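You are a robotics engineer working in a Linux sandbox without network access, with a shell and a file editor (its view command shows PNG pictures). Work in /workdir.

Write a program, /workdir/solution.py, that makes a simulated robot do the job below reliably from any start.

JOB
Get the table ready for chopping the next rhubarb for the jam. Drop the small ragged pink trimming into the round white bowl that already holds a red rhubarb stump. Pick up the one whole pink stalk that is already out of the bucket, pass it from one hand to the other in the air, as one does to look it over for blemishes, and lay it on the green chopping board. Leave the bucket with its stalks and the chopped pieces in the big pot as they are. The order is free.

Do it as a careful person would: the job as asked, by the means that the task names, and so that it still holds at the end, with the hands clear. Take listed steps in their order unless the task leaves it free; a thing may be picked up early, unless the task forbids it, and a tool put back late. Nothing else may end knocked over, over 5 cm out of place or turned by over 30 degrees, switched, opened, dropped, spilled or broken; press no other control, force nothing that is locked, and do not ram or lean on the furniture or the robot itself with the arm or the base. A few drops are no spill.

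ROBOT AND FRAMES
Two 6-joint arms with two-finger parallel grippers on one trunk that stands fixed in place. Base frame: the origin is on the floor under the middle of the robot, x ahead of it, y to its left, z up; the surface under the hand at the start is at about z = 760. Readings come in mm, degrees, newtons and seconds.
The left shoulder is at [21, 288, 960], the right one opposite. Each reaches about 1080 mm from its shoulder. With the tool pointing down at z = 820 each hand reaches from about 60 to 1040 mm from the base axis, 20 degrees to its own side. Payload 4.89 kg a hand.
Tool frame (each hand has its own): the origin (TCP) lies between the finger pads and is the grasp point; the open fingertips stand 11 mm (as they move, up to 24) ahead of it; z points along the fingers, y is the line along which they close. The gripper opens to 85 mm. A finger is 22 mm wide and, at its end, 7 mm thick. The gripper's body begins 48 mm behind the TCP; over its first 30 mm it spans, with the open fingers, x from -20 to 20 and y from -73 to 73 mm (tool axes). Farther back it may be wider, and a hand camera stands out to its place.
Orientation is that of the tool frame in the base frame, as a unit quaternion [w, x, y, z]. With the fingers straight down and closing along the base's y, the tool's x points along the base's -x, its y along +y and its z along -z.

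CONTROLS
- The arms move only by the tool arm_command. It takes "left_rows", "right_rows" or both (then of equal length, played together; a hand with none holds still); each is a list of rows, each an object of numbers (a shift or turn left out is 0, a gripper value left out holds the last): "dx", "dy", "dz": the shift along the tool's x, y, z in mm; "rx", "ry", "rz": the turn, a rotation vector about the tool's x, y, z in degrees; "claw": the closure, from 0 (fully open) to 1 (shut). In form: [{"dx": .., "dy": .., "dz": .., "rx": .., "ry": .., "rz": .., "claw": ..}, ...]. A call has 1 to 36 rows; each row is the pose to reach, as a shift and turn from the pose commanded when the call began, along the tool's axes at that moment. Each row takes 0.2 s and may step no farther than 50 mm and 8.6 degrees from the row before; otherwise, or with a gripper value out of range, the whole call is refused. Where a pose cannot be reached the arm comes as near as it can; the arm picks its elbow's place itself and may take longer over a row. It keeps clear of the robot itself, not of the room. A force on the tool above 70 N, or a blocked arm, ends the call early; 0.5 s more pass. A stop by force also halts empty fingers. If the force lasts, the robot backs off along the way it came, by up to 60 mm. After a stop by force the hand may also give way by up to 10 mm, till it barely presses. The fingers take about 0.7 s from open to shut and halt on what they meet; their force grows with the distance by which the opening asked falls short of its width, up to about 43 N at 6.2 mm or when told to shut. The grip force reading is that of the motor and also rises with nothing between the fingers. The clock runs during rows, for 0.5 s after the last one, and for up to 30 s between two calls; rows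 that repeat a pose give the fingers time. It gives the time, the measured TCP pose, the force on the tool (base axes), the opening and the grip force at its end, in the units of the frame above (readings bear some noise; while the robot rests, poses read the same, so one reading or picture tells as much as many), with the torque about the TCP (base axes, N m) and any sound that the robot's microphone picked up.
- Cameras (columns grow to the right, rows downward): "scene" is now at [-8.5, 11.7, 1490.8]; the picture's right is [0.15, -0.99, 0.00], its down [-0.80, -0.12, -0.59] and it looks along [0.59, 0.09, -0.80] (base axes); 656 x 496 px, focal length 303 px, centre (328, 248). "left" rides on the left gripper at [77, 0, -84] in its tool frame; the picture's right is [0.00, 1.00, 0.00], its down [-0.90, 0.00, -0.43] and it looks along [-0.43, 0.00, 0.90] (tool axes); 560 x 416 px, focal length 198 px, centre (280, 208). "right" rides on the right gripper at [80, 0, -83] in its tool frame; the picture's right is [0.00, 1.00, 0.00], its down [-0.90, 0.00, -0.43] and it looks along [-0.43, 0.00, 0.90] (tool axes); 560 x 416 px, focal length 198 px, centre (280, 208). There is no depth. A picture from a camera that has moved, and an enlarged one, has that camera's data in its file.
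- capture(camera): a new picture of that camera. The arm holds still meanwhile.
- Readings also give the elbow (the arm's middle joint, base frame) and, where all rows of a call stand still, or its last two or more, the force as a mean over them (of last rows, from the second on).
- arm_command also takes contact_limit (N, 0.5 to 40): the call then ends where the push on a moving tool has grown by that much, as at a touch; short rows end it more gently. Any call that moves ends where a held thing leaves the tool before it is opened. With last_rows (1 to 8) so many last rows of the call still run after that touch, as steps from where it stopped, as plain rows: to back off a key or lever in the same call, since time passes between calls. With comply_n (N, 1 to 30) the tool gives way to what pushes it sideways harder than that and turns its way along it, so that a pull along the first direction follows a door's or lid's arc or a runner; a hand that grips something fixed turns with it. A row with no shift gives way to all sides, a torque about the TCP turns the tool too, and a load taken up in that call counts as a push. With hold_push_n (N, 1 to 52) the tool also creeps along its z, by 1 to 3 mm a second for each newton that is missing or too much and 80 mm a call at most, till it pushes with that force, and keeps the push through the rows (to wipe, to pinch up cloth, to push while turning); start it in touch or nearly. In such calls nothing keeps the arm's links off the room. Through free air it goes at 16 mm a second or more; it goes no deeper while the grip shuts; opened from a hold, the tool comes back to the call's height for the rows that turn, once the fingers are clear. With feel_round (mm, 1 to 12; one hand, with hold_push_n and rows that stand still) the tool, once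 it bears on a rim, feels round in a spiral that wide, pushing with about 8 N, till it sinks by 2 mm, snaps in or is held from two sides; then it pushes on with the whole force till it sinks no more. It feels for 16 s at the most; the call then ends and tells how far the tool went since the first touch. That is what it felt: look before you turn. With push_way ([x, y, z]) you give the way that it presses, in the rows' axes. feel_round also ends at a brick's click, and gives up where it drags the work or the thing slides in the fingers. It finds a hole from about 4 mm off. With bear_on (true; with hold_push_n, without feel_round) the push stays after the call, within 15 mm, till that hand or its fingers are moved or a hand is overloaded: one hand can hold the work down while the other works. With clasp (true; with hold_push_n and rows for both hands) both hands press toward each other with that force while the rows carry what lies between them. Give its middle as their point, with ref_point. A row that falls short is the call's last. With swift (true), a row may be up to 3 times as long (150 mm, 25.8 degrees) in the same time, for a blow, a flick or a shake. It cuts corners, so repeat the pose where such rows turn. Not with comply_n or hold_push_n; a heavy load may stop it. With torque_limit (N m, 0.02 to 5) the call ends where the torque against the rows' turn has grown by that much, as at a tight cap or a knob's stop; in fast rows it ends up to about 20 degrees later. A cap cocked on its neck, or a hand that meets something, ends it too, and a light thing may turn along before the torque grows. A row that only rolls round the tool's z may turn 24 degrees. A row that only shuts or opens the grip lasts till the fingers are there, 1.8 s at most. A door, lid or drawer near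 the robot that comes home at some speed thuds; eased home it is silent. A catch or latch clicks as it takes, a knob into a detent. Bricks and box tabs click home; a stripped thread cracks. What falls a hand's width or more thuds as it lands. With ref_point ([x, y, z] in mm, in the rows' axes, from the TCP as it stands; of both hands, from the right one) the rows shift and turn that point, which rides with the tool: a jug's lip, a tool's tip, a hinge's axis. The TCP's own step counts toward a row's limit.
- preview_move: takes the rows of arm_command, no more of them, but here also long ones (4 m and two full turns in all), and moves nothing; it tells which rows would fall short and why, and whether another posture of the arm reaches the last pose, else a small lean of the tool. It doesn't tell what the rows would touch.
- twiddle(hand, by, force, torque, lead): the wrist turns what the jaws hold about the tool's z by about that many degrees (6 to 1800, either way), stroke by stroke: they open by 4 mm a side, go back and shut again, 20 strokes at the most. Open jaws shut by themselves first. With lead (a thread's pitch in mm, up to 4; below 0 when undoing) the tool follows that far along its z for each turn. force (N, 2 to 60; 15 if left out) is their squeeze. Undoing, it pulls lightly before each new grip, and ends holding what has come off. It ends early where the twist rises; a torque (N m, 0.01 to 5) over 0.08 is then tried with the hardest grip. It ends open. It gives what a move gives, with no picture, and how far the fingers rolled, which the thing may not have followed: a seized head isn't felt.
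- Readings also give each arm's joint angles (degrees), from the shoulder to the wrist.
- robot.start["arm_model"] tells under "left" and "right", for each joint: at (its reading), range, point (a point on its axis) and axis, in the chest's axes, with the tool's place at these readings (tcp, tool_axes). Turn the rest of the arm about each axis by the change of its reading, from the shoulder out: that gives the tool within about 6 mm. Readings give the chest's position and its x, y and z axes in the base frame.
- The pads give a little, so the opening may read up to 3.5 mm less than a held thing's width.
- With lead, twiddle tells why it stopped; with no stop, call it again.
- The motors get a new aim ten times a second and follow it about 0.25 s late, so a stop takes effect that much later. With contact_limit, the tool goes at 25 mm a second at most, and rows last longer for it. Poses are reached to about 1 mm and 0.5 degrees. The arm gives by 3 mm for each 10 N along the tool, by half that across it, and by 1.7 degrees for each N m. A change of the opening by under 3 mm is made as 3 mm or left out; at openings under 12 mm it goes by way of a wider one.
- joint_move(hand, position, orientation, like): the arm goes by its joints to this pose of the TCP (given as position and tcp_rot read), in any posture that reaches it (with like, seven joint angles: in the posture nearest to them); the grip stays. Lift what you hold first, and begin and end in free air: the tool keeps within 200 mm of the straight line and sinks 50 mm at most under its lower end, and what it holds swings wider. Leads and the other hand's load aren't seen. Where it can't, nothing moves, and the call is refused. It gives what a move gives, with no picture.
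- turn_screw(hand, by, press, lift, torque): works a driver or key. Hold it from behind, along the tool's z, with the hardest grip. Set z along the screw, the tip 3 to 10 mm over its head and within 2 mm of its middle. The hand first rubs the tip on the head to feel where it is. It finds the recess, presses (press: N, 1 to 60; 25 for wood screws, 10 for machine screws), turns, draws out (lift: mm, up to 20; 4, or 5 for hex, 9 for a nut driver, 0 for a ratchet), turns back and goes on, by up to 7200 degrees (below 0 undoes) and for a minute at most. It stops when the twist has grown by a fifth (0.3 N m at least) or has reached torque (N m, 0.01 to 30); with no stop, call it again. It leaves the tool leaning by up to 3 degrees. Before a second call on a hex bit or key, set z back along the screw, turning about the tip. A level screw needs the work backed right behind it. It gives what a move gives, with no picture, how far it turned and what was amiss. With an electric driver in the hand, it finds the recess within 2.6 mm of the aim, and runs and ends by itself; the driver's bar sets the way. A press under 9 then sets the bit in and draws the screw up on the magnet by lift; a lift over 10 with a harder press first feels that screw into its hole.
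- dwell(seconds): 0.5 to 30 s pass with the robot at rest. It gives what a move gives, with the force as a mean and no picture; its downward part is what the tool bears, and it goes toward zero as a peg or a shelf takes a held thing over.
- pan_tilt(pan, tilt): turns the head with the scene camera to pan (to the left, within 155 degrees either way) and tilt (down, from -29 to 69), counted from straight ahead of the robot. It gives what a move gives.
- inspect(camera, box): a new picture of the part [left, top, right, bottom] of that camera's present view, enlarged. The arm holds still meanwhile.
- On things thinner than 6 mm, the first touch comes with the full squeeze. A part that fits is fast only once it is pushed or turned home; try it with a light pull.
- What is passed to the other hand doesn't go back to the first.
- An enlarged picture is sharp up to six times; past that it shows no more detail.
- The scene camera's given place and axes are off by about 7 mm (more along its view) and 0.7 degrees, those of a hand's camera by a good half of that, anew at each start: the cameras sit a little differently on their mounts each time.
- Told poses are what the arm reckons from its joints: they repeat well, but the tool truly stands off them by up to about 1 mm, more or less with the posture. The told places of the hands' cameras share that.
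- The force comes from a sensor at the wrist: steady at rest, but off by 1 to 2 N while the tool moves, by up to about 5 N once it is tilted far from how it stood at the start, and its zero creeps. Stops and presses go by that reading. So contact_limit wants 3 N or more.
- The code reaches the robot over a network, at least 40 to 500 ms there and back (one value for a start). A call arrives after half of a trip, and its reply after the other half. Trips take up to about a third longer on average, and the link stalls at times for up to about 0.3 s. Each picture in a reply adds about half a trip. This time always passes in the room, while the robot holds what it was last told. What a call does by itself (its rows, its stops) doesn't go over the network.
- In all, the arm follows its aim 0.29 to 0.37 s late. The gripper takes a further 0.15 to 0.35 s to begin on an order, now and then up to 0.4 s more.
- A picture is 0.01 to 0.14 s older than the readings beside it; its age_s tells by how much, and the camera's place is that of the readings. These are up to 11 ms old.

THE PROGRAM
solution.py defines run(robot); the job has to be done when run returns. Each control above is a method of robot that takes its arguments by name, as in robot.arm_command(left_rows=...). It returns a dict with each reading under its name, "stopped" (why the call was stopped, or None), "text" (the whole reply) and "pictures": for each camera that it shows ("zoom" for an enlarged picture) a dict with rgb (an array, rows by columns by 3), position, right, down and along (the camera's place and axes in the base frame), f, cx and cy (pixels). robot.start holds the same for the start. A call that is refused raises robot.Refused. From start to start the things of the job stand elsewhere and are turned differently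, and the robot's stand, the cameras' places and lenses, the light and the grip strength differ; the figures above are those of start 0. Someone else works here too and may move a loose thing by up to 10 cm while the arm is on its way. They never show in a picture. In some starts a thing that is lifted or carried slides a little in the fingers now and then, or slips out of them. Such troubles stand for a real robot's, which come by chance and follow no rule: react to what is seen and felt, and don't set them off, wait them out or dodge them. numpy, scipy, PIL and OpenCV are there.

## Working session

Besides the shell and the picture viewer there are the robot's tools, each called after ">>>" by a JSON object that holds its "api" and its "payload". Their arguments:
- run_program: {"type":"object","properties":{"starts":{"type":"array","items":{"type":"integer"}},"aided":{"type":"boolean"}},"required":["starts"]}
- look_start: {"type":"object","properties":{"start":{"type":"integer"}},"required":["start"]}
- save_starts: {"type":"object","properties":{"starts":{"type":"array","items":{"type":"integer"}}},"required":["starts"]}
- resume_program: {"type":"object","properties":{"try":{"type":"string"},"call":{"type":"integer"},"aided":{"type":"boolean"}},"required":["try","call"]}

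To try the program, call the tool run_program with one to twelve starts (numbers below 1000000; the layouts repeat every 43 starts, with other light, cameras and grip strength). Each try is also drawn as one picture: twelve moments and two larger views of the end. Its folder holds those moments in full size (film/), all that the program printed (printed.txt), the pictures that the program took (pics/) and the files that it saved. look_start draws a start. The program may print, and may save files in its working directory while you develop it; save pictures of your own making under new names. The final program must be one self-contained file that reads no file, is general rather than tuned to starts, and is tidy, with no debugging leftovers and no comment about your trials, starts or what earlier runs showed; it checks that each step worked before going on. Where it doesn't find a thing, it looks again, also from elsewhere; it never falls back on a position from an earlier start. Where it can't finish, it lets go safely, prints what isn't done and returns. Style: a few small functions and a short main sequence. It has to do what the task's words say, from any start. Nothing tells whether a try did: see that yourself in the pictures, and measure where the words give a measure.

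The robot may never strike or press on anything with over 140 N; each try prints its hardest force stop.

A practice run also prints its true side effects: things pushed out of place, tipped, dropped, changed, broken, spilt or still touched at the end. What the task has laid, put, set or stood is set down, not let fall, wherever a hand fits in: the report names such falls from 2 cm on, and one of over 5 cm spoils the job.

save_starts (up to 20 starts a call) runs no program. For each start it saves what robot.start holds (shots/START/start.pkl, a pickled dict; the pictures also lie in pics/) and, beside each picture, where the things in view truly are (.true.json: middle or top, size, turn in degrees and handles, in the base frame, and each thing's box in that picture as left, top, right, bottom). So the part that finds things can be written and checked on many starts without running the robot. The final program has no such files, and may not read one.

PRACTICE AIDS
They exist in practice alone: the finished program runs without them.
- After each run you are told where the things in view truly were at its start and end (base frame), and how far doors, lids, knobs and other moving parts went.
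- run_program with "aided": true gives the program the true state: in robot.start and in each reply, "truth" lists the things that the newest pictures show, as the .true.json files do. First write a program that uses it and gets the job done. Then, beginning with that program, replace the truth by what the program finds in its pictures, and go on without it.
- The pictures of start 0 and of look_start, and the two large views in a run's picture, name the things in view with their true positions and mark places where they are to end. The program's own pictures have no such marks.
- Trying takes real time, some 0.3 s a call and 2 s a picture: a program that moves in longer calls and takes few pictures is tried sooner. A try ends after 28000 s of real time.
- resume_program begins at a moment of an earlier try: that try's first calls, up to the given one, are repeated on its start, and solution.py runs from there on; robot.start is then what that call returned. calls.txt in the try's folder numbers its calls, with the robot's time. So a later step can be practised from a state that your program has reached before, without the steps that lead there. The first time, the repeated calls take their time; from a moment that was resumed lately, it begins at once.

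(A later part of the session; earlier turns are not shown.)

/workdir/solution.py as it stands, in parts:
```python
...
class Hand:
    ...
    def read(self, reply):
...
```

>>> {"api": "resume_program", "payload": {"try": "038_start3026", "call": 21, "aided": true}}

```text
start 3026: the program ran to its end; ended at 52 s after 9 calls; force stops 0; side effects: trimming is still touched; picture: runs/043_start3026/film.png
truly, at the start (base frame, mm): rhubarb trimming middle [661.0, -163.0, 765.0], turned 90.0 degrees; scrap bowl middle [810.0, -130.0, 794.0], turned 90.0 degrees; rhubarb stalk middle [513.0, 218.0, 769.0], turned 60.0 degrees; chopping board middle [474.0, -129.0, 764.0], turned 91.0 degrees; rhubarb stalk middle [502.0, -387.0, 962.0], turned 91.0 degrees; rhubarb stalk middle [581.0, -423.0, 1023.0], turned 97.0 degrees; rhubarb stalk middle [487.0, -470.0, 1001.0], turned 152.0 degrees; rhubarb stalk middle [477.0, -461.0, 967.0], turned 109.0 degrees; rhubarb stalk middle [596.0, -402.0, 959.0], turned 40.0 degrees; rhubarb stalk middle [538.0, -476.0, 996.0], turned 163.0 degrees; rhubarb stalk middle [561.0, -389.0, 902.0], turned 95.0 degrees; rhubarb stalk middle [527.0, -436.0, 901.0], turned 58.0 degrees; rhubarb stalk middle [479.0, -516.0, 991.0], turned 134.0 degrees; rhubarb stalk middle [500.0, -502.0, 969.0], turned -155.0 degrees; rhubarb stalk middle [473.0, -515.0, 975.0], turned 180.0 degrees; rhubarb stalk middle [521.0, -496.0, 961.0], turned 115.0 degrees
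truly, at the end (base frame, mm): rhubarb trimming middle [669.0, -164.0, 900.0], turned 90.0 degrees; scrap bowl middle [810.0, -130.0, 794.0], turned 90.0 degrees; rhubarb stalk middle [513.0, 218.0, 769.0], turned 60.0 degrees; chopping board middle [474.0, -129.0, 764.0], turned 91.0 degrees; rhubarb stump middle [819.0, -128.0, 783.0], turned 90.0 degrees; wrist strap middle [619.0, -353.0, 762.0]; rhubarb stalk middle [596.0, -402.0, 959.0], turned 40.0 degrees; rhubarb stalk middle [561.0, -389.0, 902.0], turned 95.0 degrees; shutter button middle [728.0, -373.0, 772.0], slid to -0.0 (shut 0.0, open 2.0); wooden spoon middle [780.0, -368.0, 768.0], turned 90.0 degrees; camera remote middle [730.0, -373.0, 766.0], turned 82.0 degrees; rhubarb stalk middle [639.0, -429.0, 907.0], turned 7.0 degrees; rhubarb stalk middle [502.0, -387.0, 962.0], turned 91.0 degrees; rhubarb stalk middle [627.0, -448.0, 959.0], turned -9.0 degrees; rhubarb stalk middle [581.0, -423.0, 1023.0], turned 97.0 degrees; rhubarb stalk middle [527.0, -436.0, 901.0], turned 58.0 degrees
truly, parts that move: bucket handle turns from 0 (shut) to 251 (open) degrees: -0 at the start, -0 to -0 on the way, -0 at the end; shutter button slides from 0 (shut) to 2 (open) mm: -0 at the start, -0 to -0 on the way, -0 at the end
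30.3
(37.6, 784, 31.1, 10.1, '') (39.9, 873, 31.1, 10.1, '') (41.7, 920, 31.1, 10.7, '') [([669.0, -164.0, 901.0], 90.0, 2)]
(44.4, 920, 31.1, 9.9, '') (47.0, 919, 31.1, 9.9, '') (49.5, 920, 31.1, 10.2, '') (52.1, 919, 31.1, 10.1, '') [([669.0, -164.0, 900.0], 90.0, 2)]
```

>>> {"api": "resume_program", "payload": {"try": "038_start3010", "call": 21, "aided": true}}

```text
start 3010: the program ran to its end; ended at 53 s after 9 calls; force stops 0; side effects: trimming is still touched; picture: runs/044_start3010/film.png
truly, at the start (base frame, mm): rhubarb trimming middle [566.0, -58.0, 765.0], turned -83.0 degrees; scrap bowl middle [710.0, -130.0, 794.0], turned 90.0 degrees; rhubarb stalk middle [354.0, 214.0, 769.0], turned 86.0 degrees; chopping board middle [374.0, -129.0, 764.0], turned 91.0 degrees; rhubarb stalk middle [481.0, -423.0, 1023.0], turned 97.0 degrees; rhubarb stalk middle [496.0, -402.0, 959.0], turned 40.0 degrees; rhubarb stalk middle [527.0, -448.0, 959.0], turned -9.0 degrees; rhubarb stalk middle [540.0, -470.0, 988.0], turned 88.0 degrees; rhubarb stalk middle [402.0, -387.0, 962.0], turned 91.0 degrees; rhubarb stalk middle [539.0, -429.0, 907.0], turned 7.0 degrees; rhubarb stalk middle [461.0, -389.0, 902.0], turned 95.0 degrees; rhubarb stalk middle [565.0, -484.0, 933.0], turned -31.0 degrees; rhubarb stalk middle [438.0, -476.0, 996.0], turned 163.0 degrees; rhubarb stalk middle [518.0, -457.0, 897.0], turned 1.0 degrees; rhubarb stalk middle [497.0, -465.0, 913.0], turned -7.0 degrees; rhubarb stalk middle [471.0, -473.0, 934.0], turned 119.0 degrees
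truly, at the end (base frame, mm): rhubarb trimming middle [565.0, -60.0, 902.0], turned -82.0 degrees; scrap bowl middle [710.0, -130.0, 794.0], turned 90.0 degrees; rhubarb stalk middle [354.0, 214.0, 769.0], turned 86.0 degrees; chopping board middle [374.0, -129.0, 764.0], turned 91.0 degrees; rhubarb stump middle [719.0, -128.0, 783.0], turned 90.0 degrees; stock pot middle [663.0, 174.0, 840.0], turned 94.0 degrees; wrist strap middle [519.0, -353.0, 762.0]; wooden spoon middle [680.0, -368.0, 768.0], turned 90.0 degrees; shutter button middle [628.0, -373.0, 772.0], slid to -0.0 (shut 0.0, open 2.0); rhubarb stalk middle [496.0, -402.0, 959.0], turned 40.0 degrees; camera remote middle [630.0, -373.0, 766.0], turned 82.0 degrees; rhubarb stalk middle [461.0, -389.0, 902.0], turned 95.0 degrees; rhubarb stalk middle [539.0, -429.0, 907.0], turned 7.0 degrees; rhubarb stalk middle [402.0, -387.0, 962.0], turned 91.0 degrees; rhubarb stalk middle [527.0, -448.0, 959.0], turned -9.0 degrees; rhubarb stalk middle [481.0, -423.0, 1023.0], turned 97.0 degrees
truly, parts that move: shutter button slides from 0 (shut) to 2 (open) mm: -0 at the start, -0 to -0 on the way, -0 at the end
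31.3
(37.9, 784, 31.6, 9.6, '') (40.3, 872, 31.6, 9.2, '') (42.1, 920, 31.6, 9.1, '') [([566.0, -60.0, 902.0], -84.0, 3)]
(45.0, 919, 31.3, 8.0, '') (47.7, 920, 31.3, 8.1, '') (50.3, 920, 31.3, 7.7, '') (52.9, 920, 31.3, 7.5, '') [([565.0, -60.0, 902.0], -82.0, 3)]
```

```bash
cd /workdir && grep -n "LIGHT_SQUEEZE" dev/*.py && cat dev/build.sh && wc -l dev/p*.py
```

```text
dev/core.py:37:LIGHT_SQUEEZE = 1.5                             # by which a light grip falls short of a thing's width
dev/core.py:400:            self.command([{"claw": 1 - (self.gap - LIGHT_SQUEEZE) / FULL_GAP}])
dev/p1_head.py:37:LIGHT_SQUEEZE = 1.5                             # by which a light grip falls short of a thing's width
dev/p3_move.py:126:            self.command([{"claw": 1 - (self.gap - LIGHT_SQUEEZE) / FULL_GAP}])
cd /workdir/dev; cat p1_head.py p2_see.py p3_move.py p4_job.py > core.py
if [ "$1" = final ]; then cp core.py ../solution.py; else cat core.py dbg.py > ../solution.py; fi
   78 dev/p1_head.py
  178 dev/p2_old.py
  196 dev/p2_see.py
  187 dev/p3_move.py
  396 dev/p4_job.py
   31 dev/probe_grip.py
 1066 total
```

```bash
cd /workdir && cat dev/p1_head.py dev/p2_see.py
```

```text
"""Drop the rhubarb trimming into the scrap bowl, then pass the loose stalk from
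the right hand to the left in the air and lay it on the chopping board.

Lengths are in mm and angles in degrees, in the base frame unless said otherwise.
"""
from collections import namedtuple
from contextlib import suppress
from itertools import product

import cv2
import numpy as np
from scipy import ndimage
from scipy.spatial.transform import Rotation

TABLE = 760.0
UP = np.array([0.0, 0.0, 1.0])

# Sizes of the things.
STALK_LENGTH = 340.0
BOARD_LENGTH, BOARD_WIDTH, BOARD_HEIGHT = 298.0, 205.0, 8.0
BOWL_RADIUS, BOWL_HEIGHT = 75.0, 68.0
POT_RADIUS, POT_HEIGHT, POT_HANDLE = 116.0, 160.0, 55.0
BUCKET_RADIUS, BUCKET_HEIGHT = 125.0, 220.0
STALKS_REACH = 420.0            # the wrists keep this far from the bucket's middle if they can

# The robot.
FULL_GAP, EMPTY_GAP = 85.0, 0.5
SLACK_FORCE = 1.0               # newtons
WRIST_BACK, WRIST_ASIDE, WRIST_LINK = 242.0, 134.0, 100.0
EASY_STRETCH, EASY_ROLL = 785.0, 150.0

# Heights of the TCP.
OVER_STALKS, OVER_POT, OVER_BOWL, OVER_BOARD = TABLE + 560, TABLE + 230, TABLE + 160, TABLE + 110
PASSING = TABLE + 140

OPEN_GAP = 58.0
LIGHT_SQUEEZE = 1.5                             # by which a light grip falls short of a thing's width
GRIP_OFFSET = {"right": 45.0, "left": 55.0}     # from the stalk's middle
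GRIP_LEAN = {"right": 0, "left": -15}           # outward, to leave room for the other hand
SLOPE_ERROR = 3.0                               # of a held stalk in the hand camera's slanted view
TRIES = 8

Thing = namedtuple("Thing", "centre axis")      # axis: unit vector along its length
Blob = namedtuple("Blob", "centre axis length width area mask")
Plan = namedtuple("Plan", "position pose gap")


class Trouble(Exception):
    """A step did not work out."""


def heading(angle):
    return np.array([np.cos(np.radians(angle)), np.sin(np.radians(angle)), 0.0])


def bearing(vector):
    return np.degrees(np.arctan2(vector[1], vector[0]))


def at_height(point, z):
    return np.array([point[0], point[1], z])


def level(vector):
    """The horizontal unit vector in the direction of this one."""
    return heading(bearing(vector))


def apart(a, b):
    """Horizontal distance."""
    return np.linalg.norm(np.asarray(a)[..., :2] - np.asarray(b)[..., :2], axis=-1)


def alike(a, b, distance, angle):
    """Whether two sightings of a long thing agree."""
    return apart(a.centre, b.centre) < distance and abs(a.axis @ b.axis) > np.cos(np.radians(angle))


# ---------------------------------------------------------------- seeing

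class View:
    """A picture laid onto a plane, with its colours sorted into masks."""

    def __init__(self, picture, centre, span, cell=2.0, axes=((1, 0, 0), (0, 1, 0))):
        self.cell = cell
        rows, columns = (np.arange(-s / 2, s / 2, cell) for s in span)
        self.points = centre + rows[:, None, None] * axes[0] + columns[:, None] * axes[1]
        rays = self.points - picture["position"]
        depth = np.maximum(rays @ picture["along"], 1e-3)
        u = picture["cx"] - 0.5 + picture["f"] * (rays @ picture["right"]) / depth
        v = picture["cy"] - 0.5 + picture["f"] * (rays @ picture["down"]) / depth
        image = cv2.GaussianBlur(np.asarray(picture["rgb"], np.float32), (0, 0), 0.8)
        colours = cv2.remap(image, u.astype(np.float32), v.astype(np.float32), cv2.INTER_LINEAR)
        self.sort_colours(colours, image)

    def sort_colours(self, colours, image):
        """The table's wood is the reference for brightness and hue."""
        r, g, b = image.reshape(-1, 3).T
        wood = image.reshape(-1, 3)[(r > 50) & (g < 0.55 * r) & (g > 1.3 * b)]
        wood = np.median(wood, axis=0) if len(wood) > 500 else np.array([130.0, 53.0, 26.0])
        r, g, b = np.moveaxis(colours / wood[0], -1, 0)
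        self.light = r
        self.redness = (r - g) / (r + 0.02)
        self.rosiness = (b - g) / np.maximum(r - g, 0.05) - (wood[2] - wood[1]) / (wood[0] - wood[1])
        self.pink = (self.rosiness > 0.27) & (self.redness > 0.42) & (r > 0.3)
        self.brown = (self.redness > 0.22) & (self.redness < 0.48) & (r > 0.22) & (r < 1.0) & (b < g)
        self.green = (g > 0.92 * r) & (g > 1.6 * b) & (g > 0.4)
        self.grey = (abs(self.redness) < 0.2) & (b > 0.62 * g) & (b < 1.2 * g) & (g > 0.2)
        self.white = self.grey & (g > 0.55)
        # Glare adds white to the linear colours, which leaves their differences as they are.
        r, g, b, wood = r ** 2.2, g ** 2.2, b ** 2.2, (wood / wood[0]) ** 2.2
        self.chroma = (r - g) / (wood[0] - wood[1])
        self.tint = (b - g) / np.maximum(r - g, 0.05) - (wood[2] - wood[1]) / (wood[0] - wood[1])

    def blur(self, values, radius):
        return cv2.GaussianBlur(values.astype(np.float32), (0, 0), radius / self.cell)

    def disc(self, radius):
        return cv2.getStructuringElement(cv2.MORPH_ELLIPSE, (2 * int(radius / self.cell) + 1,) * 2)

    def tidy(self, mask, close=0, strip=0):
        """Fill gaps up to the one radius, then strip off parts under the other."""
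        mask = cv2.morphologyEx(mask.astype(np.uint8), cv2.MORPH_CLOSE, self.disc(close))
        return cv2.morphologyEx(mask, cv2.MORPH_OPEN, self.disc(strip)) > 0

    def blob(self, mask):
        points = self.points[mask]
        mean = points.mean(axis=0)
        axes = np.linalg.eigh(np.cov(points.T))[1]
        along, across = (points - mean) @ axes[:, 2], (points - mean) @ axes[:, 1]
        centre = mean + axes[:, 2] * (along.max() + along.min()) / 2
        return Blob(centre, axes[:, 2], np.ptp(along), 3.5 * across.std(),
                    len(points) * self.cell ** 2, mask)

    def blobs(self, mask, least):
        """The mask's connected parts of at least this area, largest first."""
        labels, _ = ndimage.label(mask)
        areas = np.bincount(labels[mask], minlength=1) * self.cell ** 2
        return [self.blob(labels == k) for k in np.argsort(-areas) if areas[k] >= least]

    def around(self, mask, radius):
        return (cv2.dilate(mask.astype(np.uint8), self.disc(radius)) > 0) & ~mask


def find_rim(view, mask, radius, least, contents=None):
    """The centre of the circle of about this radius that best bounds a patch of the mask and holds the contents."""
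    reach = int(1.2 * radius / view.cell)
    steps = np.arange(-reach, reach + 1) * view.cell
    distance = np.hypot(steps[:, None], steps)

    def share(of, inner, outer):
        ring = ((distance >= inner) & (distance < outer)).astype(np.float32)
        return cv2.filter2D(of.astype(np.float32), -1, ring / ring.sum(), borderType=cv2.BORDER_CONSTANT)

    radii = radius * np.array([1, 1.04, 1.08])
    score = np.max([share(mask, r - 8, r - 1) - share(mask, r, r + 7) for r in radii], axis=0)
    score = np.minimum(score, 1.2 * share(mask, 0.55 * radius, radius))
    if contents is not None:
        score[share(contents, 0, 0.8 * radius) < 0.004] = 0
    best = np.unravel_index(score.argmax(), score.shape)
    return view.points[best] if score[best] > least else None


def find_bowl(picture, near, span):
    """The white bowl with something red in it: the middle of its rim."""
    view = View(picture, at_height(near, TABLE + BOWL_HEIGHT), span)
    red = (view.rosiness > 0.25) & (view.redness > 0.33) & (view.light > 0.2)
    return find_rim(view, view.white & (view.light > 0.7), BOWL_RADIUS, 0.38, red)


def find_pot(picture, near, span):
    """The middle of the pot's rim."""
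    view = View(picture, at_height(near, TABLE + POT_HEIGHT), span, cell=3.0)
    return find_rim(view, view.grey, POT_RADIUS, 0.4)


def find_bucket(picture, near, span):
    """The bucket's middle, behind the rim where its white wall gives way to the dark stalks."""
    view = View(picture, at_height(near, TABLE + BUCKET_HEIGHT), span, cell=3.0)
    stalks = view.tidy((view.rosiness > 0.15) & (view.redness > 0.4) & (view.light < 0.8), close=6, strip=15)
    stalks, wall = view.blur(stalks, 25), view.blur(view.tidy(view.white, close=3, strip=6), 25)
    rays, slope = (view.points - picture["position"])[..., :2], np.dstack(np.gradient(stalks - wall))
    facing = (rays * slope).sum(axis=2) / (np.linalg.norm(rays, axis=2) * np.linalg.norm(slope, axis=2) + 1e-9)
    meeting = stalks * wall * (facing > 0.3)
    rims = view.blobs(meeting > max(0.035, 0.6 * meeting.max()), 30)
    if not rims:
        return None
    middle = view.points[max(rims, key=lambda b: meeting[b.mask].sum()).mask].mean(axis=0)
    return middle + 0.85 * BUCKET_RADIUS * level(middle - picture["position"])


def find_board(picture, near, span):
    """The green board without its tab; things may hide parts of it."""
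    view = View(picture, at_height(near, TABLE + BOARD_HEIGHT), span)
    patches = view.blobs(view.tidy(view.green, close=14, strip=14), 2000)
    if not patches:
        return None
    parts = [p for p in patches if apart(p.centre, patches[0].centre) < 0.8 * BOARD_LENGTH]
    points = np.vstack([view.points[p.mask] for p in parts])
    angle = cv2.minAreaRect(points[:, :2].astype(np.float32))[2]
    centre, sides = np.zeros(3), []
    for axis in (heading(angle), heading(angle + 90)):
        counts, edges = np.histogram(points @ axis, bins=int(np.ptp(points @ axis) / 4))
        full = np.flatnonzero(counts * view.cell ** 2 / 4 > 75)
        low, high = (edges[full[0]], edges[full[-1] + 1]) if len(full) else (0, 0)
        centre += axis * (low + high) / 2
        sides.append(high - low)
    if abs(max(sides) - BOARD_LENGTH) > 25 or abs(min(sides) - BOARD_WIDTH) > 25:
        return None
    return Thing(at_height(centre, TABLE + BOARD_HEIGHT), heading(angle + 90 * np.argmax(sides)))


def find_stalk(picture, near, span):
    """The one whole stalk that lies by itself."""
    view = View(picture, at_height(near, TABLE + 12), span)
    red_on_green = view.tidy(view.green, close=22) & (view.redness > 0.3)
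    rods = [b for b in view.blobs(view.tidy(view.pink | red_on_green, close=5, strip=4), 2500)
            if 0.82 < b.length / STALK_LENGTH < 1.15 and b.width < 36]
    if not rods:
        return None
    rod = max(rods, key=lambda b: np.median(view.rosiness[b.mask]))
    return Thing(rod.centre, rod.axis)


def brown_body(view, tip):
    """How well a brown patch of the trimming's size adjoins a pink tip, and the way to it."""
    brown = (view.tint < -0.12) & (view.chroma < 0.7) & (view.redness > 0.1) & (view.light > 0.2)
    offsets = view.points[brown & (apart(view.points, tip) < 70)] - tip
    fits = []
    for angle in range(0, 360, 3):
        along, across = offsets @ heading(angle), abs(offsets @ heading(angle + 90))
        weights = np.clip(1.5 - across / 14, -0.6, 1)[(along > 24) & (along < 54) & (across < 40)]
        fits.append((weights.sum() * view.cell ** 2 / 630, angle))
    fit, angle = max(fits)
    return min(fit, 1.0), heading(angle)


def find_trimming(picture, near, span, bowl):
    """The trimming lying outside the bowl: the middle of its small pink end, and the way to its brown body."""
    view = View(picture, at_height(near, TABLE + 8), span, cell=1.5)
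    tint = np.clip(view.tint, -0.05, 0.2) * (view.chroma > 0.2)
    bare = view.green | (view.chroma > 0.1) & (abs(view.tint + 0.1) < 0.2)
    best, best_score = None, 0.22
    for tip in view.blobs(view.blur(tint, 3) - view.blur(tint, 30) > 0.055, 300):
        in_dish = apart(tip.centre, bowl) < 0.6 * BOWL_RADIUS or view.white[view.around(tip.mask, 25)].mean() > 0.4
        if in_dish or tip.length > 53 or tip.width < 14:
            continue
        fit, axis = brown_body(view, tip.centre)
        openness = bare[abs(apart(view.points, tip.centre + 18 * axis) - 57) < 12].mean()
        score = fit * openness * min(np.percentile(view.chroma[tip.mask], 75), 1.0)
        if openness > 0.5 and score > best_score:
            best, best_score = Thing(tip.centre, axis), score
    return best


def find_held_stalk(picture, grip, outward):
    """How far a held stalk sticks out from the grip, and its upward slope, in the upright plane through it."""
    view = View(picture, grip + 170 * outward - 25 * UP, (300, 240), axes=(outward, UP))
    rods = [b for b in view.blobs(view.tidy(view.pink, close=5, strip=5), 1500) if b.length > 80 and b.width < 60]
    if not rods:
        return None
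    axis = rods[0].axis * np.sign(rods[0].axis @ outward)
    return (rods[0].centre - grip) @ outward + rods[0].length / 2, np.degrees(np.arcsin(axis[2]))


def trimming_in_bowl(picture, bowl):
    """Whether the bowl shows the trimming's bright pink or its brown besides the dark stump."""
    view = View(picture, at_height(bowl, TABLE + BOWL_HEIGHT), (2 * BOWL_RADIUS,) * 2, cell=1.0)
    inside = apart(view.points, bowl) < BOWL_RADIUS - 4
    pink = view.tidy(view.pink & (view.light > 0.9) & inside, strip=2)
    brown = view.tidy(view.brown & (view.rosiness < 0.15) & inside, strip=3)
    return pink.sum() + brown.sum() > 250
```

```bash
cd /workdir && cat dev/p3_move.py
```

```text
# ---------------------------------------------------------------- moving

def attitude(yaw, lean=0.0, toward=None):
    """Fingers down, the camera behind as the hand faces yaw, the wrist leaning ahead or toward a bearing."""
    return np.r_[yaw, lean * heading(yaw if toward is None else toward)[:2]]


def turned(pose, yaw):
    """The attitude turned about the upright to this yaw."""
    return attitude(yaw, np.linalg.norm(pose[1:]), bearing(pose[1:]) + yaw - pose[0])


def leant(pose, lean):
    """The attitude with the wrist leaning this much further ahead."""
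    return np.r_[pose[0], pose[1:] + lean * heading(pose[0])[:2]]


def swing(a, b):
    """The turn between two attitudes."""
    return abs(a[0] - b[0]) + np.linalg.norm(a[1:] - b[1:])


def rotation(pose):
    """The tool's orientation for an attitude."""
    lean = Rotation.from_rotvec([-pose[2], pose[1], 0], degrees=True)
    return lean * Rotation.from_euler("ZY", [pose[0], 180], degrees=True)


def backed_off(plan, distance):
    """The TCP's place this far before the planned one, along the fingers."""
    return plan.position - distance * rotation(plan.pose).apply(UP)


def tips_ahead(gap):
    """How far the fingertips stand ahead of the TCP."""
    return np.sqrt(57.5 ** 2 - (gap / 2 - 5.5) ** 2) - 33


def touching(point, surface, pose, gap):
    """The plan that sets the fingertips on a level surface, about this point."""
    fingers = rotation(pose).apply(UP)
    tips = at_height(point, surface + 11 * np.linalg.norm(fingers[:2]))
    return Plan(tips - tips_ahead(gap) * fingers, pose, gap)


class Hand:
    def __init__(self, robot, side):
        self.robot, self.side = robot, side
        self.sign = 1 if side == "left" else -1
        self.base = np.add(robot.start["chest position"], robot.start["arm_model"][side]["point"][0])
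        self.attitude = np.zeros(3)
        self.holding = self.picture = None
        self.read(robot.start)

    def read(self, reply):
        self.position = np.array(reply[self.side + "_position"], float)
        self.rotation = Rotation.from_quat(np.roll(reply[self.side + "_tcp_rot"], -1))
        self.gap = reply[self.side + "_finger_gap"]
        wrist = -self.rotation.apply(UP)
        lean = np.degrees(np.arccos(min(wrist[2], 1.0))) * level(wrist)[:2]
        yaw = (rotation(np.r_[0, lean]).inv() * self.rotation).as_rotvec(degrees=True)[2]
        self.attitude = np.r_[self.attitude[0] - (self.attitude[0] + yaw + 180) % 360 + 180, lean]

    def command(self, rows, **options):
        """Send rows and tell whether they were stopped; a slack grip is tightened, and a lost load is trouble."""
        reply = self.robot.arm_command(**{self.side + "_rows": rows}, **options)
        self.read(reply)
        if self.holding and (self.gap < EMPTY_GAP or "left the tool" in str(reply["stopped"])):
            lost = self.holding
            self.release()
            raise Trouble(f"the {lost} slipped out of the {self.side} hand")
        if self.holding and reply[self.side + "_finger_force"] < SLACK_FORCE:
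            self.command([{"claw": 1.0}])
        return bool(reply["stopped"])

    def rows(self, position, pose, shares):
        inverse, rows = self.rotation.inv(), []
        for share in shares:
            shift = inverse.apply(share * (position - self.position))
            turn = inverse * rotation(self.attitude + share * (pose - self.attitude))
            values = np.r_[shift, turn.as_rotvec(degrees=True)].tolist()
            rows.append(dict(zip(("dx", "dy", "dz", "rx", "ry", "rz"), values)))
        return rows

    def move(self, position, pose=None, gap=None):
        """A straight move through free air that starts and ends softly."""
        pose = self.attitude if pose is None else pose
        step = 18 if self.holding else 30
        count = 2 + int(max(np.linalg.norm(position - self.position) / step, swing(pose, self.attitude) / 5))
        if count > 35:
            self.move((self.position + position) / 2, (self.attitude + pose) / 2, gap)
            return self.move(position, pose)
        t = np.minimum(np.arange(1, count + 2) / count, 1)
        rows = self.rows(position, pose, t * t * (3 - 2 * t))
        if gap is not None:
            rows[0]["claw"] = 1 - gap / FULL_GAP
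        if self.command(rows) or np.linalg.norm(position - self.position) > 25:
            raise Trouble(f"the {self.side} hand could not finish a move")

    def feel(self, position, force=4.0):
        """Creep toward a position; tells whether something was touched first."""
        count = min(36, 1 + int(np.linalg.norm(position - self.position) / 4))
        return self.command(self.rows(position, self.attitude, np.arange(1, count + 1) / count), contact_limit=force)

    def land(self, position, force=4.0, slack=14):
        """Feel down to the surface on which the TCP would stand at this position."""
        self.feel(position - 6 * UP, force)
        if self.position[2] > position[2] + slack:
            raise Trouble(f"something is in the way under the {self.side} hand")

    def drag(self, shift):
        """Slide along the table, pressing lightly on what is under the fingertips."""
        rows = self.rows(self.position + shift, self.attitude, np.linspace(0, 1, 16))
        self.command(rows, hold_push_n=6, push_way=self.rotation.inv().apply(-UP).tolist())

    def grip(self, name, thinnest, widest):
        self.command([{"claw": 1.0}])
        if not thinnest < self.gap < widest:
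            self.release()
            raise Trouble(f"the {self.side} hand did not get hold of the {name}")
        self.holding = name

    def ease_grip(self):
        """Hold lightly; small openings can't be changed without letting go."""
        if self.gap > 16:
            self.command([{"claw": 1 - (self.gap - LIGHT_SQUEEZE) / FULL_GAP}])

    def release(self):
        self.holding = None
        self.command([{"claw": max(0.0, 1 - max(48, self.gap + 15) / FULL_GAP)}])

    def tip_height(self):
        return self.position[2] - touching(self.position, 0, self.attitude, self.gap).position[2]

    def look(self):
        self.picture = self.robot.capture(camera=self.side)["pictures"][self.side]
        return self.picture

    def seek(self, finder, near, span):
        """Look for a thing with the hand's camera, and once more from higher up if need be."""
        found = finder(self.look(), near, span)
        if found is None:
            self.move(self.position + 70 * UP + 40 * level(self.base - self.position))
            found = finder(self.look(), near, span)
        return found

    def body(self, position, pose, gap):
        """Balls (x, y, z, radius) that cover the hand, camera and wrist; the arm's stretch and the wrist's roll."""
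        turn = rotation(pose)
        fingers = turn.apply(UP)
        outer = position - WRIST_BACK * fingers
        offset = np.degrees(np.arcsin(min(1.0, WRIST_ASIDE / apart(outer, self.base))))
        azimuth = bearing(outer - self.base) + self.sign * offset
        link = np.cross(fingers, heading(azimuth + 90))
        inner = outer - WRIST_LINK * link / np.linalg.norm(link)
        forearm = inner + self.sign * WRIST_ASIDE * heading(azimuth + 90)
        stretch = np.hypot((inner - self.base) @ heading(azimuth), inner[2] - self.base[2])
        finger = [(gap / 2 + 2, 12, 9), (gap / 2 + 10, -10, 13), (gap / 2 + 20, -30, 13),
                  (44 + gap / 6, -55, 14), (44 + gap / 6, -78, 14)]
        hand = np.array([(0, side * y, z, r) for y, z, r in finger for side in (-1, 1)]
                        + [(0, 0, z, 42) for z in (-105, -150, -195)] + [(55, 0, -115, 15), (85, 0, -95, 24)])
        wrist = [np.r_[joint, 62] for joint in (outer, inner, (inner + forearm) / 2, forearm)]
        return np.vstack([np.c_[position + turn.apply(hand[:, :3]), hand[:, 3]], wrist]), stretch, pose[0] - azimuth


def room_to_bowl(balls, bowl):
    rounding = np.clip((balls[:, 2] + balls[:, 3] - TABLE + 10) / (BOWL_HEIGHT + 10), 0, 1) ** 0.35
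    aside = np.maximum(apart(balls, bowl) - BOWL_RADIUS * rounding, 0)
    return (np.hypot(aside, np.maximum(balls[:, 2] - bowl[2], 0)) - balls[:, 3]).min()


def room_to_pot(balls, pot):
    handle = POT_HANDLE * (balls[:, 2] + balls[:, 3] > pot[2] - 50)
    aside = np.maximum(apart(balls, pot) - POT_RADIUS - handle, 0)
    return (np.hypot(aside, np.maximum(balls[:, 2] - pot[2], 0)) - balls[:, 3]).min()


def strain(hand, plan, bowl, pot, bucket):
    """How awkward a plan and its approach are: near things, near the bucket's stalks, or near the arm's limits."""
    balls, stretch, roll = hand.body(*plan)
    way = np.vstack([balls - np.r_[rotation(plan.pose).apply(d * UP), 0] for d in (0, 35, 70, 105)])
    room = min(room_to_pot(way, pot), np.inf if bowl is None else room_to_bowl(way, bowl))
    too_near = np.maximum(STALKS_REACH - apart(balls[-5:-2], bucket), 0)
    return (0.1 * max(0.0, 18 - room) ** 2 + 0.002 * (too_near ** 2).sum()
            + 0.1 * max(0.0, stretch - EASY_STRETCH) ** 2 + 0.5 * max(0.0, abs(roll) - EASY_ROLL) ** 2)
```

```bash
cd /workdir && cat dev/p4_job.py
```

```text
# ---------------------------------------------------------------- the workplace

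class Kitchen:
    """Both hands, the head camera, and what has been seen to stand in the way."""

    def __init__(self, robot):
        self.robot = robot
        self.left, self.right = Hand(robot, "left"), Hand(robot, "right")
        self.head_error = np.zeros(3)
        self.bowl = self.pot = self.bucket = None
        self.stalk_passed = False

    def glance(self, finder, box=None):
        """Look over the table, or closer at a part of the view, with the head."""
        if box is None:
            picture = self.robot.capture(camera="scene")["pictures"]["scene"]
        else:
            picture = self.robot.inspect(camera="scene", box=box)["pictures"]["zoom"]
        return finder(dict(picture, position=picture["position"] + self.head_error), [600, 0], (950, 1600))

    def search(self, finder, name):
        """Look with the head, then closer with the head, then from above with the left hand if both are free."""
        found = None
        for box in (None, [180, 110, 476, 334], [40, 150, 336, 374], [320, 110, 616, 334]):
            if found is None:
                found = self.glance(finder, box)
        if found is None and not self.left.holding and not self.right.holding:
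            for x, y in ((450, 420), (480, 220), (520, 20), (700, -30)):
                if found is None:
                    self.left.move(np.array([x, y, OVER_POT + 50]), attitude(-90), gap=FULL_GAP)
                    found = finder(self.left.look(), [x, y - 100], (900, 900))
            self.park(self.left)
        if found is None:
            raise Trouble(f"the {name} is not to be seen")
        return found

    def find_trimming(self, picture, near, span):
        return find_trimming(picture, near, span, self.bowl)

    def correct_head(self, from_head, from_hand):
        """A hand's camera close by is truer than the head's; a large difference means that the thing moved."""
        shift = at_height(from_hand - from_head, 0)
        if np.linalg.norm(self.head_error + shift) < 32:
            self.head_error, self.bowl, self.pot = self.head_error + shift, self.bowl + shift, self.pot + shift

    def best(self, hand, options, avoid_bowl=True):
        """Of (cost, plan) pairs, the plan whose cost and strain are least."""
        bowl = self.bowl if avoid_bowl else None
        return min(options, key=lambda o: o[0] + strain(hand, o[1], bowl, self.pot, self.bucket))[1]

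    def park(self, hand):
        """Go up and out of the head's view, keeping away from the bucket."""
        if hand.position[2] < OVER_BOARD:
            hand.move(hand.position - hand.rotation.apply((OVER_BOARD + 10 - hand.position[2]) * UP))
        if hand.position[2] < OVER_POT - 10:
            inward = level(hand.base - hand.position) if hand is self.left else np.zeros(3)
            hand.move(at_height(hand.position + 50 * inward, OVER_POT))
        if hand is self.left:
            hand.move(np.array([400, 480, OVER_POT + 210]), attitude(-45), gap=FULL_GAP)
        elif hand.position[1] > -200 or hand.position[2] < OVER_STALKS - 20:
            hand.move(at_height(np.minimum(hand.position[:2], [600, 100]), OVER_STALKS), gap=FULL_GAP)
            hand.move(np.array([250, -250, OVER_STALKS]), attitude(30))

    def let_go(self):
        """Set down whatever is held and park both hands."""
        for hand in sorted((self.left, self.right), key=lambda h: bool(h.holding)):
            if hand.holding:
                with suppress(Trouble):
                    hand.feel(at_height(hand.position, TABLE + 15), force=6)
                hand.release()
            self.park(hand)


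def clear_the_view(kitchen):
    """Draw the right hand away from among the bucket's stalks and park both hands."""
    right = kitchen.right
    kitchen.park(kitchen.left)
    kitchen.robot.pan_tilt(pan=0, tilt=55)
    beside = right.position - [0, 280, 0]
    seen = (kitchen.glance(find_bucket), find_bucket(right.look(), beside, (700, 440)), beside)
    bucket = next(b for b in seen if b is not None)
    away = level(right.position - bucket)
    # Stretching out any farther would lower the elbow onto the stalks' tops.
    farthest = [max(right.position[0], bucket[0] + BUCKET_RADIUS + 80), np.inf, np.inf]
    right.feel(np.minimum(right.position + 50 * level(away * [2, 1, 0]), farthest), force=5)
    right.move(np.minimum(right.position + 130 * level(away * [0.5, 1, 0]) + 70 * UP, farthest))
    kitchen.park(right)


def survey(kitchen):
    """Find what the hands have to keep clear of."""
    kitchen.bucket = kitchen.search(find_bucket, "bucket")
    kitchen.pot = kitchen.search(find_pot, "pot")
    kitchen.bowl = kitchen.search(find_bowl, "bowl")


# ---------------------------------------------------------------- the trimming

def way_out(kitchen, point):
    """The direction from a point toward the robot and away from the things near it."""
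    things = ((kitchen.bowl, BOWL_RADIUS), (kitchen.pot, POT_RADIUS + POT_HANDLE), (kitchen.bucket, 2 * BUCKET_RADIUS))
    pushes = [level(point - middle) / max(apart(point, middle) - radius, 25) ** 2 for middle, radius in things]
    return level(sum(pushes) + level(-point) / 100 ** 2)


def plan_trimming(kitchen, trimming, may_grip=True):
    """A grip across the pink end or, where the open fingers have no room, shut fingertips behind it or on it."""
    hand, options = kitchen.left, []
    for half_turns, skew, lean in product(range(-2, 3), (0, -12, 12), range(-10, 30, 5)):
        pose = attitude(bearing(trimming.axis) + 180 * half_turns + skew, lean, bearing(trimming.axis) + skew)
        cost = 0.02 * skew ** 2 + 0.01 * (lean - 3) ** 2 + 0.4 * max(0, -lean)
        options.append((cost, touching(trimming.centre, TABLE, pose, OPEN_GAP)))
    out = way_out(kitchen, trimming.centre)
    for behind, yaw, lean, toward in product((0, 30), range(-180, 136, 45), (8, 20, 32), range(0, 360, 45)):
        point = trimming.centre + 12 * trimming.axis - behind * out
        options.append((22 - behind / 3 + 0.005 * lean ** 2, touching(point, TABLE, attitude(yaw, lean, toward), 0)))
    return kitchen.best(hand, [(cost + 0.015 * swing(plan.pose, hand.attitude), plan)
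                               for cost, plan in options if may_grip or not plan.gap])


def approach(hand, plan):
    """Stop the open hand a hand's width short of a plan, coming from high up and from the robot's side."""
    hand.move(at_height(plan.position + 150 * level(hand.base - plan.position), OVER_POT), plan.pose, OPEN_GAP)
    hand.move(backed_off(plan, 105))


def close_in_by_head(kitchen, trimming):
    """A trimming that only the head makes out stands on its edge; come down to push it over."""
    kitchen.park(kitchen.left)
    seen = kitchen.search(kitchen.find_trimming, "trimming")
    if apart(seen.centre, trimming.centre) > 15:
        raise Trouble("the trimming has moved")
    plan = plan_trimming(kitchen, seen, may_grip=False)
    approach(kitchen.left, plan)
    kitchen.left.move(backed_off(plan, 45), gap=plan.gap)
    return seen, plan


def close_in(kitchen, trimming):
    """Come down to the trimming, looking again on the way; returns it and the plan as last corrected."""
    hand = kitchen.left
    plan = plan_trimming(kitchen, trimming)
    approach(hand, plan)
    for look in range(TRIES):
        seen = hand.seek(kitchen.find_trimming, trimming.centre, (340, 340))
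        if seen is None:
            return close_in_by_head(kitchen, trimming)
        if look == 0:
            kitchen.correct_head(trimming.centre, seen.centre)
        bowl = find_bowl(hand.picture, kitchen.bowl, (420, 420))
        kitchen.bowl = kitchen.bowl if bowl is None else bowl
        trimming, last, plan = seen, plan, plan_trimming(kitchen, seen)
        if swing(plan.pose, last.pose) < 25 and apart(backed_off(plan, 105), backed_off(last, 105)) < 35:
            break
        hand.move(at_height(hand.position + 80 * level(hand.base - hand.position), OVER_POT))
        hand.move(hand.position, plan.pose)
        hand.move(backed_off(plan, 105))
    hand.move(backed_off(plan, 45), plan.pose, plan.gap)
    seen = kitchen.find_trimming(hand.look(), trimming.centre, (300, 300)) or trimming      # the fingers may hide it
    if apart(seen.centre, trimming.centre) > 15:
        raise Trouble("the trimming has moved")
    return trimming, plan._replace(position=plan.position + seen.centre - trimming.centre)


def pick_trimming(kitchen, trimming):
    """Take up the trimming, first drawing it into the open if need be; returns its middle in the tool frame."""
    hand = kitchen.left
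    for _ in range(TRIES):
        trimming, plan = close_in(kitchen, trimming)
        hand.feel(backed_off(plan, 14))
        hand.land(plan.position)
        if plan.gap:
            break
        hand.drag(50 * way_out(kitchen, trimming.centre))
        kitchen.park(hand)
        survey(kitchen)
        trimming = kitchen.search(kitchen.find_trimming, "trimming")
    else:
        raise Trouble("there is no room to take the trimming")
    hand.move(hand.position + (tips_ahead(30) - tips_ahead(OPEN_GAP) - 1) * UP)
    height = hand.position[2]
    hand.grip("trimming", 2.5, 45)
    # It tapers, so a hard squeeze can shoot it out; but upside down it lifts the fingers and needs one.
    if hand.position[2] < height + 3:
        hand.ease_grip()
    middle = hand.rotation.inv().apply(11 * trimming.axis) + 18 * UP
    hand.move(hand.position - hand.rotation.apply(90 * UP))
    hand.move(at_height(hand.position, OVER_BOWL))
    return middle


def plan_drop(kitchen, middle):
    """The plan that brings this point of the left tool just under the bowl's rim."""
    hand, options = kitchen.left, []
    for turn, lean, side in product(range(-135, 136, 45), range(0, 45, 5), (0, -25, -50)):
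        pose = attitude(hand.attitude[0] + turn, lean, bearing(hand.base - kitchen.bowl) + side)
        position = kitchen.bowl - 14 * UP - rotation(pose).apply(middle)
        stretch = hand.body(at_height(position, OVER_BOWL), pose, 0)[1]
        cost = 0.03 * abs(turn) + 0.006 * lean ** 2 + 0.1 * max(0.0, stretch - EASY_STRETCH) ** 2
        options.append((cost, Plan(position, pose, 48)))
    return kitchen.best(hand, options, avoid_bowl=False)


def reach_over_bowl(kitchen, middle):
    """Hold the left hand over the bowl, as a second look confirms; returns the plan for the drop."""
    hand = kitchen.left
    for _ in range(TRIES):
        plan, aim = plan_drop(kitchen, middle), kitchen.bowl
        hand.move(at_height(plan.position, OVER_BOWL), plan.pose)
        seen = find_bowl(hand.look(), aim, (450, 450))
        if seen is None:
            hand.move(at_height(hand.position + 80 * level(hand.base - aim), OVER_POT))
            hand.move(np.array([420, 200, OVER_POT]))
            seen = kitchen.search(find_bowl, "bowl")
            hand.move(at_height(seen + 120 * level(hand.base - seen), OVER_POT))
            hand.move(at_height(plan.position, OVER_BOWL))
        kitchen.bowl = seen
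        if apart(seen, aim) < 25:
            return plan._replace(position=plan.position + seen - aim)
    raise Trouble("the hand does not get over the bowl")


def drop_trimming(kitchen, middle):
    hand = kitchen.left
    for _ in range(TRIES):
        plan = reach_over_bowl(kitchen, middle)
        hand.move(at_height(plan.position, OVER_BOWL - 15))
        hand.feel(plan.position, force=3)
        arrived = hand.position[2] < plan.position[2] + 30
        if arrived:
            hand.release()
        hand.move(at_height(hand.position, OVER_BOWL))
        if arrived:
            return
    raise Trouble("the hand does not get into the bowl")


def look_into_bowl(kitchen):
    """A picture from over the bowl; the left hand is parked afterwards."""
    hand = kitchen.left
    if apart(hand.position, kitchen.bowl) > BOWL_RADIUS:
        hand.move(at_height(kitchen.bowl + 160 * level(hand.base - kitchen.bowl), OVER_POT + 30))
        reach_over_bowl(kitchen, np.zeros(3))
    picture = hand.look()
    kitchen.park(hand)
    return picture


def trimming_step(kitchen):
    survey(kitchen)
    trimming = kitchen.glance(kitchen.find_trimming)
    if trimming is None:
        picture = look_into_bowl(kitchen)
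        if trimming_in_bowl(picture, kitchen.bowl):
            return
        trimming = (kitchen.find_trimming(picture, kitchen.bowl, (500, 500))
                    or kitchen.search(kitchen.find_trimming, "trimming"))
    drop_trimming(kitchen, pick_trimming(kitchen, trimming))
    if not trimming_in_bowl(look_into_bowl(kitchen), kitchen.bowl):
        raise Trouble("the trimming is not in the bowl")


# ---------------------------------------------------------------- the stalk

def plan_stalk_grip(kitchen, hand, stalk):
    """Take the stalk a little off its middle, toward the hand's own side, with the camera outward."""
    outward = stalk.axis * (hand.sign if stalk.axis[1] > 0 else -hand.sign)
    point = stalk.centre + GRIP_OFFSET[hand.side] * outward
    return kitchen.best(hand, [(-lean, touching(point, TABLE, attitude(bearing(-outward), lean), OPEN_GAP))
                               for lean in range(GRIP_LEAN[hand.side], -35, -5)])


def pick_stalk(kitchen, hand):
    stalk = kitchen.search(find_stalk, "stalk")
    plan = plan_stalk_grip(kitchen, hand, stalk)
    if hand is kitchen.right:
        hand.move(np.array([330, 100, OVER_STALKS]), plan.pose)
    hand.move(at_height(plan.position + 40 * level(hand.base - plan.position), OVER_POT), plan.pose)
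    for _ in range(TRIES):
        hand.move(at_height(plan.position, OVER_BOWL), leant(plan.pose, -GRIP_LEAN[hand.side]))
        last, stalk = stalk, hand.seek(find_stalk, stalk.centre, (640, 640))
        if stalk is None:
            raise Trouble("the stalk is no longer where it was seen")
        plan = plan_stalk_grip(kitchen, hand, stalk)
        if alike(stalk, last, 20, 6):
            break
    hand.move(plan.position + 35 * UP, plan.pose, plan.gap)
    hand.land(plan.position, slack=13)
    hand.move(hand.position + (tips_ahead(20) - tips_ahead(OPEN_GAP) + 1) * UP)
    hand.grip("stalk", 8, 32)
    hand.move(at_height(hand.position, OVER_BOARD))


def plan_taking(kitchen):
    """Look the held stalk over; returns the left hand's plan, its distance from the middle, and the stalk's slope."""
    left, right = kitchen.left, kitchen.right
    outward = heading(right.attitude[0])
    left.move(right.position + [120, 165, 125], attitude(-90), gap=OPEN_GAP)
    seen = find_held_stalk(left.look(), right.position, outward)
    if seen is None or seen[0] < STALK_LENGTH / 2:
        raise Trouble("the stalk does not stick out of the right hand as it should")
    middle = seen[0] - STALK_LENGTH / 2
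    slope = seen[1] - np.clip(seen[1], -SLOPE_ERROR, SLOPE_ERROR)
    spacing = max(middle + GRIP_OFFSET["left"], 95)
    underside = right.tip_height() + spacing * np.tan(np.radians(slope))
    pose = attitude(bearing(-outward), np.clip(GRIP_LEAN["left"] + slope, -35, -10))
    return touching(right.position + spacing * outward, underside - 7, pose, 20), spacing - middle, slope


def hand_over(kitchen, board):
    """Pass the stalk from the right hand to the left, which ends holding it level; returns how far from its middle."""
    left, right = kitchen.left, kitchen.right
    y = np.clip(right.position[1], board.centre[1] + 260, 220)
    right.move(np.array([board.centre[0] + 10, y, PASSING]), turned(right.attitude, 90))
    plan, offset, slope = plan_taking(kitchen)
    left.move(backed_off(plan, 90), plan.pose)
    left.move(backed_off(plan, 35))
    if left.feel(plan.position):
        raise Trouble("the left hand bumped the stalk")
    left.grip("stalk", 8, 32)
    right.release()
    right.move(right.position - right.rotation.apply(70 * UP))
    left.move(left.position, leant(plan.pose, -slope))
    kitchen.stalk_passed = True
    kitchen.park(right)
    return offset


def plan_laying(kitchen, board, offset):
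    """Lay the stalk along the diagonal that keeps it and the hand farthest from the bucket."""
    slant = np.degrees(np.arctan2(BOARD_WIDTH - 20, BOARD_LENGTH - 12))
    outward = max((heading(bearing(board.axis) + a) for a in (slant, -slant, 180 + slant, 180 - slant)),
                  key=lambda d: apart(board.centre + offset * d, kitchen.bucket)
                  + 2 * apart(board.centre + np.outer([-1, 1], d) * STALK_LENGTH / 2, kitchen.bucket).min())
    pose = turned(kitchen.left.attitude, (bearing(-outward) + 225) % 360 - 225)
    return touching(board.centre + offset * outward, board.centre[2], pose, 20)


def lay_stalk(kitchen, offset):
    hand = kitchen.left
    board = kitchen.search(find_board, "board")
    for _ in range(TRIES):
        plan = plan_laying(kitchen, board, offset)
        hand.move(plan.position + 50 * UP, plan.pose)
        last, board = board, kitchen.glance(find_board)
        if board is None or alike(board, last, 15, 8):
            break
    hand.move(plan.position + 30 * UP)
    hand.land(plan.position, force=6, slack=20)
    hand.release()


def stalk_on_board(kitchen):
    stalk, board = kitchen.search(find_stalk, "stalk"), kitchen.search(find_board, "board")
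    ends = stalk.centre - board.centre + np.outer([-1, 1], stalk.axis) * STALK_LENGTH / 2
    across = np.cross(UP, board.axis)
    return abs(ends @ board.axis).max() < BOARD_LENGTH / 2 + 35 and abs(ends @ across).max() < BOARD_WIDTH / 2 + 35


def stalk_step(kitchen):
    survey(kitchen)
    if kitchen.stalk_passed:
        pick_stalk(kitchen, kitchen.left)
        offset = GRIP_OFFSET["left"]
    else:
        board = kitchen.search(find_board, "board")
        pick_stalk(kitchen, kitchen.right)
        offset = hand_over(kitchen, board)
    lay_stalk(kitchen, offset)
    kitchen.park(kitchen.left)
    if not stalk_on_board(kitchen):
        raise Trouble("the stalk does not lie well on the board")


# ---------------------------------------------------------------- the job

def persist(kitchen, step):
    """Run a step until it has worked, letting go after each failure; tells whether it did."""
    for attempt in range(TRIES):
        try:
            if attempt:
                kitchen.let_go()
            step(kitchen)
            return True
        except (Trouble, kitchen.robot.Refused) as trouble:
            print(f"went wrong: {trouble}")
    with suppress(Trouble, kitchen.robot.Refused):
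        kitchen.let_go()
    return False


def run(robot):
    kitchen = Kitchen(robot)
    ready = persist(kitchen, clear_the_view)
    for step, name in ((trimming_step, "the trimming into the bowl"), (stalk_step, "the stalk onto the board")):
        print(f"{'done' if ready and persist(kitchen, step) else 'not done'}: {name}")
```

```bash
cd /workdir && sed -i 's/^LIGHT_SQUEEZE = 1.5 /LIGHT_SQUEEZE = 2.8 /' dev/p1_head.py && bash dev/build.sh final && grep -n "LIGHT_SQUEEZE" solution.py && wc -l solution.py && python -c "import ast;ast.parse(open('solution.py').read())" && cp solution.py /tmp/solution_v4.py && diff /tmp/solution_v3.py solution.py; ls runs | tail -8
```

```text
37:LIGHT_SQUEEZE = 2.8                             # by which a light grip falls short of a thing's width
400:            self.command([{"claw": 1 - (self.gap - LIGHT_SQUEEZE) / FULL_GAP}])
857 solution.py
37c37
< LIGHT_SQUEEZE = 1.5                             # by which a light grip falls short of a thing's width
---
> LIGHT_SQUEEZE = 2.8                             # by which a light grip falls short of a thing's width
038_start3038
038_start3039
039_start3026
040_start3010
041_start3026
042_start3010
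043_start3026
044_start3010
```

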